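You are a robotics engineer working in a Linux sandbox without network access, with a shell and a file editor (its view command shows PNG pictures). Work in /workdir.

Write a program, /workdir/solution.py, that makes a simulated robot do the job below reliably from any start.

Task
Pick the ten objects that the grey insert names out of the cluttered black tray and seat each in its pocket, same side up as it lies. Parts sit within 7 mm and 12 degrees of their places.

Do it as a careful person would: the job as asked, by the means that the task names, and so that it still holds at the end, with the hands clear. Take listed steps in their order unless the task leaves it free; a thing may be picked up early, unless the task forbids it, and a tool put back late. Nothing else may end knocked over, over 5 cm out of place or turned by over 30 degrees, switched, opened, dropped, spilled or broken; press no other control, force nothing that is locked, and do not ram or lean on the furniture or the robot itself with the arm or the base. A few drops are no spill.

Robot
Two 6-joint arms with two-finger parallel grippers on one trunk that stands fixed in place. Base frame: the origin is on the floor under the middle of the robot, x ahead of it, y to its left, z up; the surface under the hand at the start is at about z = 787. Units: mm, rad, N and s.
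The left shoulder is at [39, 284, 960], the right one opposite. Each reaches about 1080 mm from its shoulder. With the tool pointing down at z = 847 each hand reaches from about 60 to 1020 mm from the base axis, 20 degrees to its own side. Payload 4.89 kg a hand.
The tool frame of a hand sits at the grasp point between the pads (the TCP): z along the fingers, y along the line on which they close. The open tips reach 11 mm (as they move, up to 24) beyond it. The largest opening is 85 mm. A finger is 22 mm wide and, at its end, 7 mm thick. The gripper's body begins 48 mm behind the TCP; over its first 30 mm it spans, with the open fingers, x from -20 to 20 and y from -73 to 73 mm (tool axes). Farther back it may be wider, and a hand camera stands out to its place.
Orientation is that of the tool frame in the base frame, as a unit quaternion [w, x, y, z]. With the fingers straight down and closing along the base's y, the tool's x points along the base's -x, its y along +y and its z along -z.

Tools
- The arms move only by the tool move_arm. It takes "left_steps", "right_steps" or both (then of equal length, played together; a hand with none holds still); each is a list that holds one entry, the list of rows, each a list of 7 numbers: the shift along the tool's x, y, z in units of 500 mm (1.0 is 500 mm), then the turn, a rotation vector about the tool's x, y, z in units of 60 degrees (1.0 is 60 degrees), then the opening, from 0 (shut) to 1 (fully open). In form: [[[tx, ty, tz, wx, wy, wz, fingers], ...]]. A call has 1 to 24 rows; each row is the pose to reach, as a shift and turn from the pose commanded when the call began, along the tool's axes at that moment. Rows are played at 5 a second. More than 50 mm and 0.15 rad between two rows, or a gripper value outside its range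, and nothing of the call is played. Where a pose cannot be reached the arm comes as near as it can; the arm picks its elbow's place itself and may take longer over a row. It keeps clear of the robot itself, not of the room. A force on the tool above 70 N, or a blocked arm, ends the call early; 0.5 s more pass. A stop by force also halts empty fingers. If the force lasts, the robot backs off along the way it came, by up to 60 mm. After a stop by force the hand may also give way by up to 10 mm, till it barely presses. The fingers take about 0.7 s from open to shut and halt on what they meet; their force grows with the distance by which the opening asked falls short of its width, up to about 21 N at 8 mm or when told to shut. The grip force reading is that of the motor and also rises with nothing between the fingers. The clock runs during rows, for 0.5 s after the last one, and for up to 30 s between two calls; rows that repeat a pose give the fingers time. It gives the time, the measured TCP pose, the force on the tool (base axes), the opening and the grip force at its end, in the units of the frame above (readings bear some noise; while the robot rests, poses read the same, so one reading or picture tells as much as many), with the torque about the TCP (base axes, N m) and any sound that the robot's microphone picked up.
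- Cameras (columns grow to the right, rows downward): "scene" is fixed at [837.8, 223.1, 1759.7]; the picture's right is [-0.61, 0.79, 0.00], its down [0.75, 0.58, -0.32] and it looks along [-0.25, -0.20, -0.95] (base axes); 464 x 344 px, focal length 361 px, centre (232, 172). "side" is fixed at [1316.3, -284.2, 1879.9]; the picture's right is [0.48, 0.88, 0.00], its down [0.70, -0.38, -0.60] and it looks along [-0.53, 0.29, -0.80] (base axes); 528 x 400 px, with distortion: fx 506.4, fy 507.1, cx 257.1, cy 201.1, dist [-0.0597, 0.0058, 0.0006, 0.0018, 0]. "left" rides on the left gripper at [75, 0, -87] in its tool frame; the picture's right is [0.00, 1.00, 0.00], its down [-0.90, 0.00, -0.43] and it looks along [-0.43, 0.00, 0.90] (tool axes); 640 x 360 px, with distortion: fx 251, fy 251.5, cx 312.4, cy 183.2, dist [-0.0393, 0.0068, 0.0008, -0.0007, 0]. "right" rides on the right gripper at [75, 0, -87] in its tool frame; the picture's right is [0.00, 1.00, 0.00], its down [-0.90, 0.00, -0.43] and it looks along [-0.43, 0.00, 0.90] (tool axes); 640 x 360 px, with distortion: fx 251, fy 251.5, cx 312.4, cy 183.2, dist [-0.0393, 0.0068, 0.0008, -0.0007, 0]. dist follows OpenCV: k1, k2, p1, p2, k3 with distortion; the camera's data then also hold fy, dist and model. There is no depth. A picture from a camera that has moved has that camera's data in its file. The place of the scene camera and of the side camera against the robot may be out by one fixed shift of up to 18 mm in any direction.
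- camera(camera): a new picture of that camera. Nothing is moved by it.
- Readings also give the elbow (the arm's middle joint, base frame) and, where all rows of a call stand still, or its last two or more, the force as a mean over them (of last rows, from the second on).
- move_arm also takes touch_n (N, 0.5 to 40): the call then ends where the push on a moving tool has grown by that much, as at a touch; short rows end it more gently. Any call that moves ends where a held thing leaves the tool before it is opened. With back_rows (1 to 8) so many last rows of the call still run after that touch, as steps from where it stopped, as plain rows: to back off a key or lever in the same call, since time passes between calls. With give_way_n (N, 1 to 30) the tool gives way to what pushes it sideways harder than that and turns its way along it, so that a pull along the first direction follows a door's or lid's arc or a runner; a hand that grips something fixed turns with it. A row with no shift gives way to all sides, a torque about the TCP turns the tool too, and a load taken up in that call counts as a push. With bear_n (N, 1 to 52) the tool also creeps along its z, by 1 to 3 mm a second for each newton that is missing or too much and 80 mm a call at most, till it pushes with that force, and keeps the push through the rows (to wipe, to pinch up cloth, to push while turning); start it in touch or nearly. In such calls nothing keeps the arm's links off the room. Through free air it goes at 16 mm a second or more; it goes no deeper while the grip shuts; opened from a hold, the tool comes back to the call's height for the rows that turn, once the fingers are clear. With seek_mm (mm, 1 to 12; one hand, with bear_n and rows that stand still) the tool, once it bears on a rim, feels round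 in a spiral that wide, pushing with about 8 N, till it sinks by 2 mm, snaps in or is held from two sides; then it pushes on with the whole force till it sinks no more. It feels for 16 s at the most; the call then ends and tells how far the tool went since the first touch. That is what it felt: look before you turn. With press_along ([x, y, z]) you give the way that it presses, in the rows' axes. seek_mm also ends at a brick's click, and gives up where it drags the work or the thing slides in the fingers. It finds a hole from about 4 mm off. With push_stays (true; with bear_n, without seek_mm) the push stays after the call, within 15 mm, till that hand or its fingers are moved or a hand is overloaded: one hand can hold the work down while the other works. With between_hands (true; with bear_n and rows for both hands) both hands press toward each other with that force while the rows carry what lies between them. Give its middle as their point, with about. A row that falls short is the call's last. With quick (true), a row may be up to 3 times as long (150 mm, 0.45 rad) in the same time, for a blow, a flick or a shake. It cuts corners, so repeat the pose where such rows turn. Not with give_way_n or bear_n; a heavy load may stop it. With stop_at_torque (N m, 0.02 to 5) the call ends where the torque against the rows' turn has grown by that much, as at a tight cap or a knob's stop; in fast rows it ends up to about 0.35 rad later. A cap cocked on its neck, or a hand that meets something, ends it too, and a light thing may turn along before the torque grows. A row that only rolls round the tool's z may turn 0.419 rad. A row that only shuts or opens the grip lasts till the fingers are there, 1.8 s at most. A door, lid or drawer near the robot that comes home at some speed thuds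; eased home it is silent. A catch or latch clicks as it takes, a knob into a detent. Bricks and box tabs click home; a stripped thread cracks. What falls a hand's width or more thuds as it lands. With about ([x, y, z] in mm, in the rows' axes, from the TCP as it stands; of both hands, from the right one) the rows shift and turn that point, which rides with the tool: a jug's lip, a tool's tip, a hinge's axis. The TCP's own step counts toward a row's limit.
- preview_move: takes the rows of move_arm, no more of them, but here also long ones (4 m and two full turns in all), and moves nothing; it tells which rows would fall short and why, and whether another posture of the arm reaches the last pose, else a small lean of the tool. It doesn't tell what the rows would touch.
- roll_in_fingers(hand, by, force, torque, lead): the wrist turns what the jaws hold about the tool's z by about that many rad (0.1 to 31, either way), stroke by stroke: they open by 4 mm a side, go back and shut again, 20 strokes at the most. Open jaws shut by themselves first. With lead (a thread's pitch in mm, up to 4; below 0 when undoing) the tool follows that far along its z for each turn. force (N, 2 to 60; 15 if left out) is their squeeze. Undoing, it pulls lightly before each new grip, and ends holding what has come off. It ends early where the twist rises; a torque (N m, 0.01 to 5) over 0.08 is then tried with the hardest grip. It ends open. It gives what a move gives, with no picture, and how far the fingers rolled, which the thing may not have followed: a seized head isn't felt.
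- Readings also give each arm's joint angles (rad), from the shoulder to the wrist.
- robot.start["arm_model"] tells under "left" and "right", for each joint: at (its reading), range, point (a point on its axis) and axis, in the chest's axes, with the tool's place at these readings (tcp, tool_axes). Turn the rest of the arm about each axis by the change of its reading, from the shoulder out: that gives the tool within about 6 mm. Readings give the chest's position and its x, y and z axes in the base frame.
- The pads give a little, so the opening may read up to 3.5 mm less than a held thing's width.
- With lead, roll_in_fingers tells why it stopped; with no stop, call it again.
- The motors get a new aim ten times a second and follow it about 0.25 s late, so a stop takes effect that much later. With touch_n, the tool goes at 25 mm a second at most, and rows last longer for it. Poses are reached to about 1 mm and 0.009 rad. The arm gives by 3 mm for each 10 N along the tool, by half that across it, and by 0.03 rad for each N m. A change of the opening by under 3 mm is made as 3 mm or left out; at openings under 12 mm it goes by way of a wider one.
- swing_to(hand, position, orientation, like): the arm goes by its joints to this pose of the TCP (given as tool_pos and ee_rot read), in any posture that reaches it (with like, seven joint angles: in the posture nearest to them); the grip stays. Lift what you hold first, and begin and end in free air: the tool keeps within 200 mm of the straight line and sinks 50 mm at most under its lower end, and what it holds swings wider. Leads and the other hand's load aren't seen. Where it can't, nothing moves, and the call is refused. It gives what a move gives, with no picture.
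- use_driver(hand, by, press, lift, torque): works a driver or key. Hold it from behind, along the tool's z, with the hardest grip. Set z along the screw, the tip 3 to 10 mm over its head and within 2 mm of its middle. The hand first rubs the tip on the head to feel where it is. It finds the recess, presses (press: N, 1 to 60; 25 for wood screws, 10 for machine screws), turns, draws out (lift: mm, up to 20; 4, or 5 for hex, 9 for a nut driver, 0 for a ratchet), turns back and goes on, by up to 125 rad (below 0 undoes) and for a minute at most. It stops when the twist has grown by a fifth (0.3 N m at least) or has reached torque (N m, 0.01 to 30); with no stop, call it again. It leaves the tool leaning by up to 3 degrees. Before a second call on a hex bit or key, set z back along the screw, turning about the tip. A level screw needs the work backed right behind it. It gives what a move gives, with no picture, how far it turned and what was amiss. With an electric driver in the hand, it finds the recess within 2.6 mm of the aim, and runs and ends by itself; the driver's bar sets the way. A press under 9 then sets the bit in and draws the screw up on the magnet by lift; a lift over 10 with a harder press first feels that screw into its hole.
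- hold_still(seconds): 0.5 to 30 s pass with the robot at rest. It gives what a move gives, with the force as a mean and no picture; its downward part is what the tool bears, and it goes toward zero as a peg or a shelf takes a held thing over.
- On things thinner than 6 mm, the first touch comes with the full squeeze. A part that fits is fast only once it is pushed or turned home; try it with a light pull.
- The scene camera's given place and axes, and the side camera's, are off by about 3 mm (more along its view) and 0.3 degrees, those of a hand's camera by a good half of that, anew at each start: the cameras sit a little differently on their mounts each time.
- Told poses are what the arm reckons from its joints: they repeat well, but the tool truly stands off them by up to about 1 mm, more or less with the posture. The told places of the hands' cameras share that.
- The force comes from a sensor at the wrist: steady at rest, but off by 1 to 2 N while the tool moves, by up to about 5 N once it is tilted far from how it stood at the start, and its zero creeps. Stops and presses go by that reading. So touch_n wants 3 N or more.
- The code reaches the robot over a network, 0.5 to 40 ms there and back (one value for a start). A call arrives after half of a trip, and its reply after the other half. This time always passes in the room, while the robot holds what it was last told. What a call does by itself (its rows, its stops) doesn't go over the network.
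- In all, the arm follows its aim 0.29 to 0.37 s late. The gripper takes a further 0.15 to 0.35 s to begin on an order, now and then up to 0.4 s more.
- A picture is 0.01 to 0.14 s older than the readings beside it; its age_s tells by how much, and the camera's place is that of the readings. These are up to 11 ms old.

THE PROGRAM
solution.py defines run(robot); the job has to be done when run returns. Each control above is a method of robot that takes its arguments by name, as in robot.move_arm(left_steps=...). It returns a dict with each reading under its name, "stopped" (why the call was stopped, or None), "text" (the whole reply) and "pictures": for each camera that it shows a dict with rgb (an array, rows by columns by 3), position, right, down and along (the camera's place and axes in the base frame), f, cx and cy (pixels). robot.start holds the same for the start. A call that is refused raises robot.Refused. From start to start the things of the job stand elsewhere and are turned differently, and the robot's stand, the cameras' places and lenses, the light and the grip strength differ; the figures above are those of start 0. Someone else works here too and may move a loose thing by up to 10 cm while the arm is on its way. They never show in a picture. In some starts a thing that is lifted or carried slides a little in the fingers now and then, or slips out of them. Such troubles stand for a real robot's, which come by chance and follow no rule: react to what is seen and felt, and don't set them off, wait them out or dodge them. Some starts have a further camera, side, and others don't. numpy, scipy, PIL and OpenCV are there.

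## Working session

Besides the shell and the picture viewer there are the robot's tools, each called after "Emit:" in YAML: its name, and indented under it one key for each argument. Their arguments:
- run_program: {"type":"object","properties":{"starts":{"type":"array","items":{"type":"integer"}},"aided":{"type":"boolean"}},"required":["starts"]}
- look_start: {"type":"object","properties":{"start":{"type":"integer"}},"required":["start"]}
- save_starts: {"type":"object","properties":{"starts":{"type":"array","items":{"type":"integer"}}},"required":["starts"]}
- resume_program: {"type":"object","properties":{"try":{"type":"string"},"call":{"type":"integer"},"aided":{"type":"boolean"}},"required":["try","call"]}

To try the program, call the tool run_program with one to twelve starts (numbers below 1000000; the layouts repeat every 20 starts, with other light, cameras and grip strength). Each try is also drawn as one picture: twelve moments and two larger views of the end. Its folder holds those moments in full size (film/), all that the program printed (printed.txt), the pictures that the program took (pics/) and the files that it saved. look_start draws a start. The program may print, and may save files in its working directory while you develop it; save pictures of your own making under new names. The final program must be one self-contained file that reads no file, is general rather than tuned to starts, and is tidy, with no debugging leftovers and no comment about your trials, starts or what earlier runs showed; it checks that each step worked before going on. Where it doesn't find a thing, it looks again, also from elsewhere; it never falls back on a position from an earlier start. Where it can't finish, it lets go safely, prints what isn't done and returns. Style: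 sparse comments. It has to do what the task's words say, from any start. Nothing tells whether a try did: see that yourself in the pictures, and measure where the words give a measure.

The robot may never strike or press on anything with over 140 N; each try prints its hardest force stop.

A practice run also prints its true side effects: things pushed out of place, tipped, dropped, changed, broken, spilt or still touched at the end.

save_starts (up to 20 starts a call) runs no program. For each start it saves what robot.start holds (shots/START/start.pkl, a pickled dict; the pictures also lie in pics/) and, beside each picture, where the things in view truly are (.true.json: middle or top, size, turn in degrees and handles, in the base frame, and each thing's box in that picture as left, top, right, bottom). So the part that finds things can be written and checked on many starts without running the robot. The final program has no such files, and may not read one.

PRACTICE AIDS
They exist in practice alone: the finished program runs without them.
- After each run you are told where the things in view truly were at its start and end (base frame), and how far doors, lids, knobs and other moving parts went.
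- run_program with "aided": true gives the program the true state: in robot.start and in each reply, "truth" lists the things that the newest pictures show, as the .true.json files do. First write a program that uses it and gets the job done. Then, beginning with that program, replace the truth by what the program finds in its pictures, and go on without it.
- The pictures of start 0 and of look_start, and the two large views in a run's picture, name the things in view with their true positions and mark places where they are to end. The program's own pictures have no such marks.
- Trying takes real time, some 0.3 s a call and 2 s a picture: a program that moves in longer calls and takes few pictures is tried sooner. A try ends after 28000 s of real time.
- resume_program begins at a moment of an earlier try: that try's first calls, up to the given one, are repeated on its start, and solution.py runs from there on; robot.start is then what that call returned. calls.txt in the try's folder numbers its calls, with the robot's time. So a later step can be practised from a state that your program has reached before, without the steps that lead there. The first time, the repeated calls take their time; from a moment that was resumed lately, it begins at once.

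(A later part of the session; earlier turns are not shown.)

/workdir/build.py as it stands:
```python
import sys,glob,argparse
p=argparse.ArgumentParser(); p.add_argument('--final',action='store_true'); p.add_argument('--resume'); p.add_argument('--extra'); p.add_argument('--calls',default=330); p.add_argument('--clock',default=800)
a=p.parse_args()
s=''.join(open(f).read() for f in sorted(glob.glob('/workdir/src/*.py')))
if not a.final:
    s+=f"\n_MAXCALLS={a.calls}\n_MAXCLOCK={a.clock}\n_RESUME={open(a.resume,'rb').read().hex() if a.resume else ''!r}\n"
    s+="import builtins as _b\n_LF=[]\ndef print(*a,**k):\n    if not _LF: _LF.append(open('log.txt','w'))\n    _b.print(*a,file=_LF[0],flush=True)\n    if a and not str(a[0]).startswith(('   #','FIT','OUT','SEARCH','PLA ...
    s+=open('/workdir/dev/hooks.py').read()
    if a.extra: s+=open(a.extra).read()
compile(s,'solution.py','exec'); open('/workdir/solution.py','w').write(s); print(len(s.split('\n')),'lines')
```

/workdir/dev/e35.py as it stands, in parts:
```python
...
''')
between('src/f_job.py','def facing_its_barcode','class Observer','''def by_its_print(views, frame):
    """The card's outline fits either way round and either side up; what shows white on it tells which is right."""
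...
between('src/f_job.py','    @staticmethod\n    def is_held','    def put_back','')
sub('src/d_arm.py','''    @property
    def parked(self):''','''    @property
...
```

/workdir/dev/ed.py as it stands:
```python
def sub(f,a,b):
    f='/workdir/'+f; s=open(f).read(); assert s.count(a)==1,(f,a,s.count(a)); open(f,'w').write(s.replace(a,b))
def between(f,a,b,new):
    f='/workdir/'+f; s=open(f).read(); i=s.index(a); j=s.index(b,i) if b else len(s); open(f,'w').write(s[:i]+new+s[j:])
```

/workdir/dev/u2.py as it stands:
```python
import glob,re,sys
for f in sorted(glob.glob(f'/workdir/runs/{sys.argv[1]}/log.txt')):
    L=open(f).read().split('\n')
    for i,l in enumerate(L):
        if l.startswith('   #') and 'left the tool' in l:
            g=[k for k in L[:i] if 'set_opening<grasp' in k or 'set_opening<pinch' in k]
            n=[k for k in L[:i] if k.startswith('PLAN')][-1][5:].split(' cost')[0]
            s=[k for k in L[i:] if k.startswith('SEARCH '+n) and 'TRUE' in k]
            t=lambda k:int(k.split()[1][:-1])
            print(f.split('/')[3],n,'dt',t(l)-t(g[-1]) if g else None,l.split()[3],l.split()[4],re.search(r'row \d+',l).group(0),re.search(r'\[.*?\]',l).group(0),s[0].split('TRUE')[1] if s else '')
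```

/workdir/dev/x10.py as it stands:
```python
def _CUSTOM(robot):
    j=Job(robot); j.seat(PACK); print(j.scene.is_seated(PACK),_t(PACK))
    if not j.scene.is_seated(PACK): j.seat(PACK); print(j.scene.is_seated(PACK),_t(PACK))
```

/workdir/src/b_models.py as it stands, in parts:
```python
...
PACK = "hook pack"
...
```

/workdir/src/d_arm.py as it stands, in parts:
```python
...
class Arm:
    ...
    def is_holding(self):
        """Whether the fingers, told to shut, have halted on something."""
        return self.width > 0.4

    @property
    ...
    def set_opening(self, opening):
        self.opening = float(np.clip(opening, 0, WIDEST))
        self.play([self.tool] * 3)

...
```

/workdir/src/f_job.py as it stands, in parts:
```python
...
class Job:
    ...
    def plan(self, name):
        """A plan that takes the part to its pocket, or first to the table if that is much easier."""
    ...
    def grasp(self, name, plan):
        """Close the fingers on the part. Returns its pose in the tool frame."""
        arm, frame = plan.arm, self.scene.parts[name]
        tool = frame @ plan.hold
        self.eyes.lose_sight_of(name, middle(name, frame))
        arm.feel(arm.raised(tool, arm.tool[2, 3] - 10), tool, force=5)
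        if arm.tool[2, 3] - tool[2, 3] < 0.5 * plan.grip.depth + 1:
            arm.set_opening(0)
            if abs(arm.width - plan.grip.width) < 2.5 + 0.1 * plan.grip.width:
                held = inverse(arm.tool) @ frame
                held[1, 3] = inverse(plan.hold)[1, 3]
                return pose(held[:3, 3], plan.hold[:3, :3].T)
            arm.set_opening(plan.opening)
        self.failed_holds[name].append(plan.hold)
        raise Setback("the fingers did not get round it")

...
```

View /workdir/view/a.png

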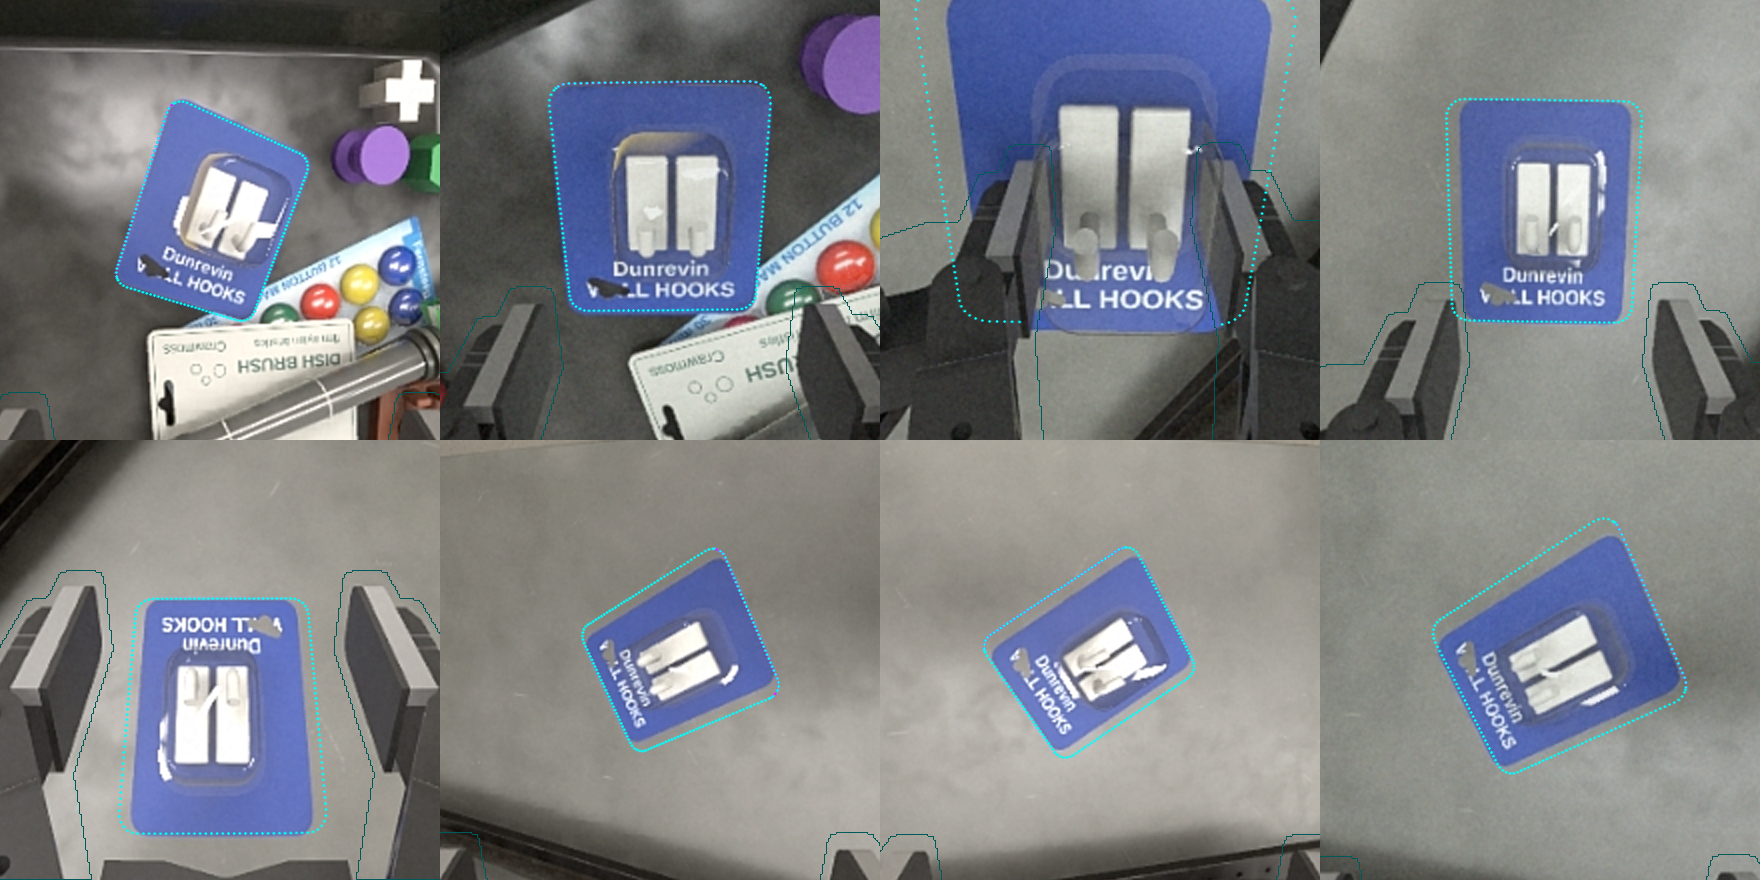

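```bash
cd /workdir/dev && grep -h "hover<deliver" ../runs/02[1-5]_*/log.txt | grep -v "left the tool" | grep -o " w[0-9.]* g[0-9.]*" | sed 's/[wg]//g' | sort -k2 -n | head -4; python u2.py '0*' | cut -c1-170; python - <<'E'
from ed import *
sub('src/f_job.py','''            arm.set_opening(0)
            if abs(arm.width - plan.grip.width)''','''            # The pack's blister stands only a light grip.
            arm.set_opening(plan.grip.width - 3.5 if name == PACK else 0)
            if abs(arm.width - plan.grip.width)''')
sub('src/f_job.py','''        arm.set_opening(0)
        if arm.is_holding:
            with''','''        arm.set_opening(arm.opening)
        if arm.is_holding:
            with''')
sub('src/d_arm.py','''        """Whether the fingers, told to shut, have halted on something."""
        return self.width > 0.4
''','''        return self.width > 0.4 and self.link.readings[self.side + "_grip_force"] > 1
''')
E
cd .. && python build.py --extra dev/x10.py --resume runs/020_start100/flip.pkl --calls 110
```

```text
 25.8 0.0
 25.8 0.0
 26.0 0.0
 26.0 0.0
008_start9 figure dt 2 transfer<seat n6 row 5 [679.9, -119.3, 919.4]  [683.0, -119.0, 824.0] yaw -91.0 tilt 0 z [803.0, 845.0]
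015_start103 spool dt 22 travel<deliver n3 row 3 [845.0, 258.3, 934.7]  [840.0, 260.0, 824.0] yaw -91.0 tilt 0 z [806.0, 842.0]
015_start103 hook pack dt 8 travel<deliver_pack n14 row 11 [685.8, 174.8, 989.5]  [715.0, 87.0, 859.0] yaw -85.0 tilt 4 z [837.0, 882.0]
015_start105 hex dt 6 lower<deliver n3 row 3 [966.3, 358.7, 873.4]  [972.0, 362.0, 823.0] yaw 30.0 tilt 0 z [806.0, 840.0]
015_start105 connector dt 2 transfer<seat n6 row 5 [939.8, -181.8, 939.1]  [895.0, -173.0, 828.0] yaw -87.0 tilt 0 z [803.0, 852.0]
015_start105 connector dt 2 transfer<seat n6 row 6 [940.0, -176.2, 959.6]  [921.0, -176.0, 828.0] yaw -89.0 tilt 0 z [803.0, 852.0]
015_start105 connector dt 4 travel<deliver n15 row 8 [662.9, 260.7, 935.4]  [579.0, 135.0, 804.0] yaw 21.0 tilt 90 z [783.0, 824.0]
015_start108 tape dt 9 lower<deliver n3 row 3 [838.5, 364.3, 863.6]  [843.0, 360.0, 818.0] yaw -90.0 tilt 0 z [806.0, 830.0]
015_start110 spool dt 5 travel<deliver n13 row 11 [877.6, 245.0, 944.4]  [819.0, 158.0, 830.0] yaw -79.0 tilt 31 z [806.0, 854.0]
017_start103 statuette dt 2 transfer<seat n6 row 6 [756.3, -61.4, 960.4]  [758.0, -61.0, 846.0] yaw -93.0 tilt 0 z [803.0, 890.0]
017_start105 figure dt 9 feel<lower n24 row 15 [768.3, 296.9, 885.2]  [777.0, 297.0, 827.0] yaw -90.0 tilt 0 z [806.0, 848.0]
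017_start202 connector dt 3 hover<deliver n18 row 3 [840.6, -267.5, 969.0]  [915.0, -239.0, 819.0] yaw -4.0 tilt 90 z [799.0, 840.0]
017_start202 connector dt 5 hover<deliver n18 row 15 [530.9, -28.9, 881.5]  [559.0, -30.0, 804.0] yaw -70.0 tilt 87 z [785.0, 824.0]
017_start204 tape dt 10 feel<lower n18 row 18 [845.5, 161.3, 852.7]  [844.0, 162.0, 818.0] yaw -90.0 tilt 0 z [806.0, 830.0]
018_start103 figure dt 25 hover<deliver n5 row 5 [329.6, 0.2, 883.9]  [351.0, -2.0, 808.0] yaw -85.0 tilt 0 z [787.0, 829.0]
021_start103 statuette dt 7 feel<lower n24 row 13 [844.5, 71.6, 920.3]  [839.0, 71.0, 849.0] yaw -89.0 tilt 0 z [806.0, 893.0]
023_start1002 tape dt 8 feel<lower n19 row 10 [895.2, 262.2, 887.3]  [895.0, 262.0, 818.0] yaw -102.0 tilt 0 z [806.0, 830.0]
023_start1002 connector dt 2 transfer<seat n6 row 6 [932.9, -279.7, 959.4]  [911.0, -274.0, 828.0] yaw -92.0 tilt 0 z [803.0, 852.0]
023_start1002 connector dt 1 transfer<seat n6 row 5 [954.7, -280.6, 931.9]  [921.0, -274.0, 828.0] yaw -92.0 tilt 0 z [803.0, 852.0]
023_start1004 tape dt 3 hover<deliver n17 row 9 [624.3, 149.1, 900.7]  [585.0, 132.0, 800.0] yaw -83.0 tilt 0 z [787.0, 812.0]
023_start1004 connector dt 5 hover<deliver n22 row 14 [524.2, -196.7, 878.8]  [497.0, -180.0, 812.0] yaw -60.0 tilt 0 z [787.0, 837.0]
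023_start1009 spool dt 6 hover<deliver n17 row 17 [936.5, 360.0, 900.4]  [895.0, 320.0, 837.0] yaw -93.0 tilt 0 z [819.0, 855.0]
023_start1009 connector dt 2 transfer<seat n6 row 5 [837.7, -280.4, 928.0]  [788.0, -274.0, 828.0] yaw -90.0 tilt 0 z [803.0, 852.0]
023_start1009 connector dt 1 hover<deliver n18 row 1 [437.7, 0.1, 851.6]  [423.0, 44.0, 804.0] yaw -72.0 tilt 87 z [785.0, 824.0]
023_start1013 hook pack dt 4 transfer_pack<seat n7 row 7 [724.8, -266.1, 982.7]  [700.0, -267.0, 821.0] yaw -123.0 tilt 0 z [803.0, 838.0]
024_start1005 stamp dt 1 transfer<seat n3 row 3 [929.7, 272.2, 893.6]  [921.0, 272.0, 824.0] yaw 90.0 tilt 92 z [805.0, 843.0]
024_start1005 figure dt 2 transfer<seat n6 row 6 [778.5, -22.3, 934.2]  [778.0, -24.0, 824.0] yaw -89.0 tilt 0 z [803.0, 845.0]
025_start1002 stamp dt 6 hover<deliver n17 row 16 [502.8, -3.1, 886.5]  [523.0, -80.0, 805.0] yaw 88.0 tilt 92 z [786.0, 824.0]
025_start1012 stamp dt 6 hover<deliver n19 row 19 [778.8, 218.6, 901.6]  [686.0, 222.0, 836.0] yaw -84.0 tilt 90 z [817.0, 855.0]
2116 lines
```

Emit:
resume_program:
  try: "020_start100"
  call: 80
  aided: true

```text
start 100: the program ran to its end; ended at 319 s after 64 calls; force stops 0; side effects: none; picture: runs/027_start100/film.png
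truly, at the start (base frame, mm): toy figure middle [688.0, -70.0, 824.0], turned -93.0 degrees; printed step block middle [667.0, -150.0, 840.0], turned -94.0 degrees; wall hook pack middle [790.0, -156.0, 821.0], turned -119.0 degrees; pipe connector middle [787.0, -225.0, 828.0], turned -90.0 degrees; self-inking stamp middle [661.0, -201.0, 821.0], turned 89.0 degrees; round tape measure middle [738.0, -114.0, 815.0], turned -90.0 degrees; hex prism middle [667.0, 81.0, 820.0], turned 0.0 degrees; spool middle [667.0, 18.0, 821.0], turned -90.0 degrees; cross block middle [626.0, 50.0, 818.0], turned -90.0 degrees; printed statuette middle [853.0, 89.0, 846.0], turned -90.0 degrees; kit insert middle [790.0, 320.0, 809.0], turned -90.0 degrees; square peg middle [530.0, 452.0, 822.0], turned -78.0 degrees; stamp grip middle [675.0, -202.0, 820.0], slid to -0.0 (shut 0.0, open 11.0); square peg middle [455.0, 456.0, 822.0], turned -84.0 degrees; square peg middle [380.0, 460.0, 822.0], turned -90.0 degrees; felt sample tile middle [662.0, 609.0, 791.0], turned -84.0 degrees
truly, at the end (base frame, mm): toy figure middle [679.0, 248.0, 827.0], turned -90.0 degrees; printed step block middle [659.0, 359.0, 843.0], turned -90.0 degrees; wall hook pack middle [827.0, 408.0, 824.0], turned -90.0 degrees; pipe connector middle [787.0, -225.0, 828.0], turned -90.0 degrees; self-inking stamp middle [821.0, 222.0, 824.0], turned 90.0 degrees; round tape measure middle [795.0, 313.0, 818.0], turned -92.0 degrees; hex prism middle [667.0, 81.0, 820.0], turned 0.0 degrees; spool middle [662.0, 31.0, 821.0], turned -106.0 degrees; cross block middle [626.0, 50.0, 818.0], turned -90.0 degrees; printed statuette middle [853.0, 89.0, 846.0], turned -90.0 degrees; kit insert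 middle [790.0, 320.0, 809.0], turned -90.0 degrees; stamp grip middle [835.0, 222.0, 823.0], slid to -0.0 (shut 0.0, open 11.0); empty blister middle [945.0, 128.0, 840.0], turned -90.0 degrees; felt sample tile middle [662.0, 609.0, 791.0], turned -84.0 degrees; square peg middle [530.0, 452.0, 822.0], turned -78.0 degrees; pipe elbow middle [1008.0, 88.0, 833.0], turned -142.0 degrees
truly, parts that move: stamp grip slides from 0 (shut) to 11 (open) mm: -0 at the start, -0 to -0 on the way, -0 at the end
True  TRUE [827.0, 408.0, 824.0] yaw -90.0 tilt 0 z [806.0, 841.0]
real 183s calls 64
```

```bash
cd /workdir && grep -h "hover<deliver" runs/02[1-5]_*/log.txt | grep -v "left the tool" | grep -o " w[0-9.]* g[0-9.]*" | sed 's/[wg]//g' | awk '$2>0.5 || $1<25.5 || $1>26.5' | sort -k2 -n | head -4; grep "set_opening\|PLAN\|heard\|SEARCH\|FIT check" runs/027_start100/log.txt | cut -c1-200; python build.py --extra dev/x10.py --resume runs/020_start104/flip.pkl --calls 130
```

```text
 0.9 13.9
 0.8 17.6
 0.7 18.1
 0.0 18.6
SEARCH hook pack v[2, 4] s0.81 [691.3 -59.1 839.   36.4 176.3  -0. ] 2.2s TRUE [694.0, -62.0, 821.0] yaw -113.0 tilt 179 z [803.0, 840.0]
PLAN hook pack cost 7.4 left grip[ 4.5  3.5 18.1] tilt 0 yaw -23 op 63 side [0. 0. 0.] goal [428.5   2.9 823.   90.  155.9   0. ]
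   #11 199s l set_opening<grasp n3 [690.7, -55.1, 837.0] w47.2 g12.7 F[-0.2, 0.3, 0.9] 
   #16 211s l set_opening<let_go n3 [429.9, 8.3, 820.7] w57.6 g0.1 F[-0.5, 0.1, 0.6] 
FIT check hook pack v[18] s0.90 at [428.6  -0.3 805.8] [ 90.5 155.3  -0.3] d[ 0.1 -0.2  0.8 -0.3 -0.1 -0.4] TRUE [428.0, 0.0, 805.0] yaw -150.0 tilt 180 z [787.0, 823.0]
PLAN hook pack cost 5.9 right grip[ 4.5  3.5 18.1] tilt 56 yaw 120 op 63 side [0. 0. 0.] goal [410.  132.2 829.8 -54.3 -54.3 -77.6]
   #27 237s r set_opening<grasp n3 [422.0, 20.8, 814.4] w48.0 g10.5 F[-0.5, 1.0, 3.0] 
   #32 248s r set_opening<let_go n3 [413.5, 135.5, 847.8] w58.0 g0.1 F[0.9, -0.7, -2.3] 
FIT check hook pack v[34] s0.00 at [409.8 147.4 833.3] [-53.  -54.8 -76.4] d[ 1.8 -2.5 -0.5  0.4 -0.2  1.7] TRUE [416.0, 154.0, 805.0] yaw -177.0 tilt 0 z [787.0, 823.0]
SEARCH hook pack v[37, 39] s0.80 [415.8 151.6 787.   -0.   -0.  -87.4] 1.2s TRUE [416.0, 154.0, 805.0] yaw -177.0 tilt 0 z [787.0, 823.0]
PLAN hook pack cost 1.5 left grip[-57.5   1.5  35.1] tilt 45 yaw 3 op 36 side [-0.  0. -0.] goal [830.9 410.1 806.3   0.    0.   -0. ]
   #45 276s l set_opening<pinch n3 [418.6, 199.0, 837.8] w15.9 g40.4 F[-3.4, -0.9, 11.9] 
   #52 291s l set_opening<transfer_pack n3 [802.0, 410.8, 890.5] w36.0 g0.0 F[1.7, 0.6, 1.2] 
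FIT check hook pack v[57] s1.00 at [819.6 407.3 823.8] [ 0.2 -0.  -1.2] d[-2.8 -0.8 -0.6  0.1  0.  -1.1] TRUE [819.0, 407.0, 824.0] yaw -91.0 tilt 0 z [806.0, 841.0]
FIT check hook pack v[64] s1.00 at [827.5 407.9 824. ] [ 0.2  0.1 -0.3] d[-0.7 -0.5 -0.5  0.1  0.1 -0.2] TRUE [827.0, 408.0, 824.0] yaw -90.0 tilt 0 z [806.0, 841.0]
2116 lines
```

Emit:
resume_program:
  try: "020_start104"
  call: 113
  aided: true

```text
start 104: the program ran to its end; ended at 380 s after 57 calls; force stops 0; side effects: none; picture: runs/028_start104/film.png
truly, at the start (base frame, mm): toy figure middle [738.0, -220.0, 824.0], turned -93.0 degrees; printed step block middle [717.0, -300.0, 840.0], turned -94.0 degrees; wall hook pack middle [840.0, -306.0, 821.0], turned -119.0 degrees; pipe connector middle [837.0, -375.0, 828.0], turned -90.0 degrees; self-inking stamp middle [711.0, -351.0, 821.0], turned 89.0 degrees; round tape measure middle [788.0, -264.0, 815.0], turned -90.0 degrees; hex prism middle [717.0, -69.0, 820.0], turned 0.0 degrees; spool middle [717.0, -132.0, 821.0], turned -90.0 degrees; cross block middle [676.0, -100.0, 818.0], turned -90.0 degrees; printed statuette middle [903.0, -61.0, 846.0], turned -90.0 degrees; square peg middle [505.0, 306.0, 822.0], turned -84.0 degrees; square peg middle [580.0, 302.0, 822.0], turned -78.0 degrees; square peg middle [430.0, 310.0, 822.0], turned -90.0 degrees; stamp grip middle [725.0, -352.0, 820.0], slid to -0.0 (shut 0.0, open 11.0); kit insert middle [840.0, 170.0, 809.0], turned -90.0 degrees
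truly, at the end (base frame, mm): toy figure middle [728.0, 99.0, 827.0], turned -90.0 degrees; printed step block middle [710.0, 210.0, 843.0], turned -90.0 degrees; wall hook pack middle [877.0, 257.0, 824.0], turned -89.0 degrees; pipe connector middle [837.0, -375.0, 828.0], turned -90.0 degrees; self-inking stamp middle [870.0, 72.0, 824.0], turned 90.0 degrees; round tape measure middle [844.0, 162.0, 818.0], turned -93.0 degrees; hex prism middle [717.0, -69.0, 820.0], turned 0.0 degrees; spool middle [703.0, -121.0, 821.0], turned -84.0 degrees; cross block middle [676.0, -100.0, 818.0], turned -90.0 degrees; printed statuette middle [903.0, -61.0, 846.0], turned -90.0 degrees; kit insert middle [840.0, 170.0, 809.0], turned -90.0 degrees; stamp grip middle [885.0, 72.0, 823.0], slid to -0.0 (shut 0.0, open 11.0); empty blister middle [995.0, -22.0, 840.0], turned -90.0 degrees; felt sample tile middle [712.0, 459.0, 791.0], turned -84.0 degrees; square peg middle [580.0, 302.0, 822.0], turned -78.0 degrees; aluminium sample tile middle [716.0, 537.0, 791.0], turned -89.0 degrees
truly, parts that move: stamp grip slides from 0 (shut) to 11 (open) mm: -0 at the start, -0 to -0 on the way, -0 at the end
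True  TRUE [877.0, 257.0, 824.0] yaw -89.0 tilt 0 z [806.0, 841.0]
real 494s calls 57
```

```bash
cd /workdir && grep "set_opening<grasp\|heard" runs/028_start104/log.txt | cut -c1-160; cp -r src src_bak20 && python build.py --final && awk 'length>120{print FILENAME": "FNR}' solution.py; python -m pyflakes solution.py 2>&1 | head; grep -n "open(\|pickle\|truth" solution.py; tail -16 solution.py
```

```text
   #10 278s r set_opening<grasp n3 [759.9, -140.8, 845.9] w48.0 g7.2 F[-0.1, -0.7, 0.8] 
   #26 313s r set_opening<grasp n3 [459.3, 14.3, 815.8] w48.0 g8.2 F[-0.3, -1.7, 0.2] 
2017 lines
python3.13: No module named pyflakes
            for name in ORDER:
                if name in self.scene.parts and not self.scene.is_seated(name):
                    self.eyes.lose_sight_of(name, middle(name, self.scene.parts[name]))


def run(robot):
    job = Job(robot)
    try:
        job.work()
    except Setback as setback:
        print(f"Stopped: {setback}")
    for arm in job.arms:
        with suppress(Setback):
            arm.park()
    missing = [name for name in ORDER if not job.scene.is_seated(name)]
    print("Not seated: " + ", ".join(missing) if missing else "All ten parts are seated.")
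```

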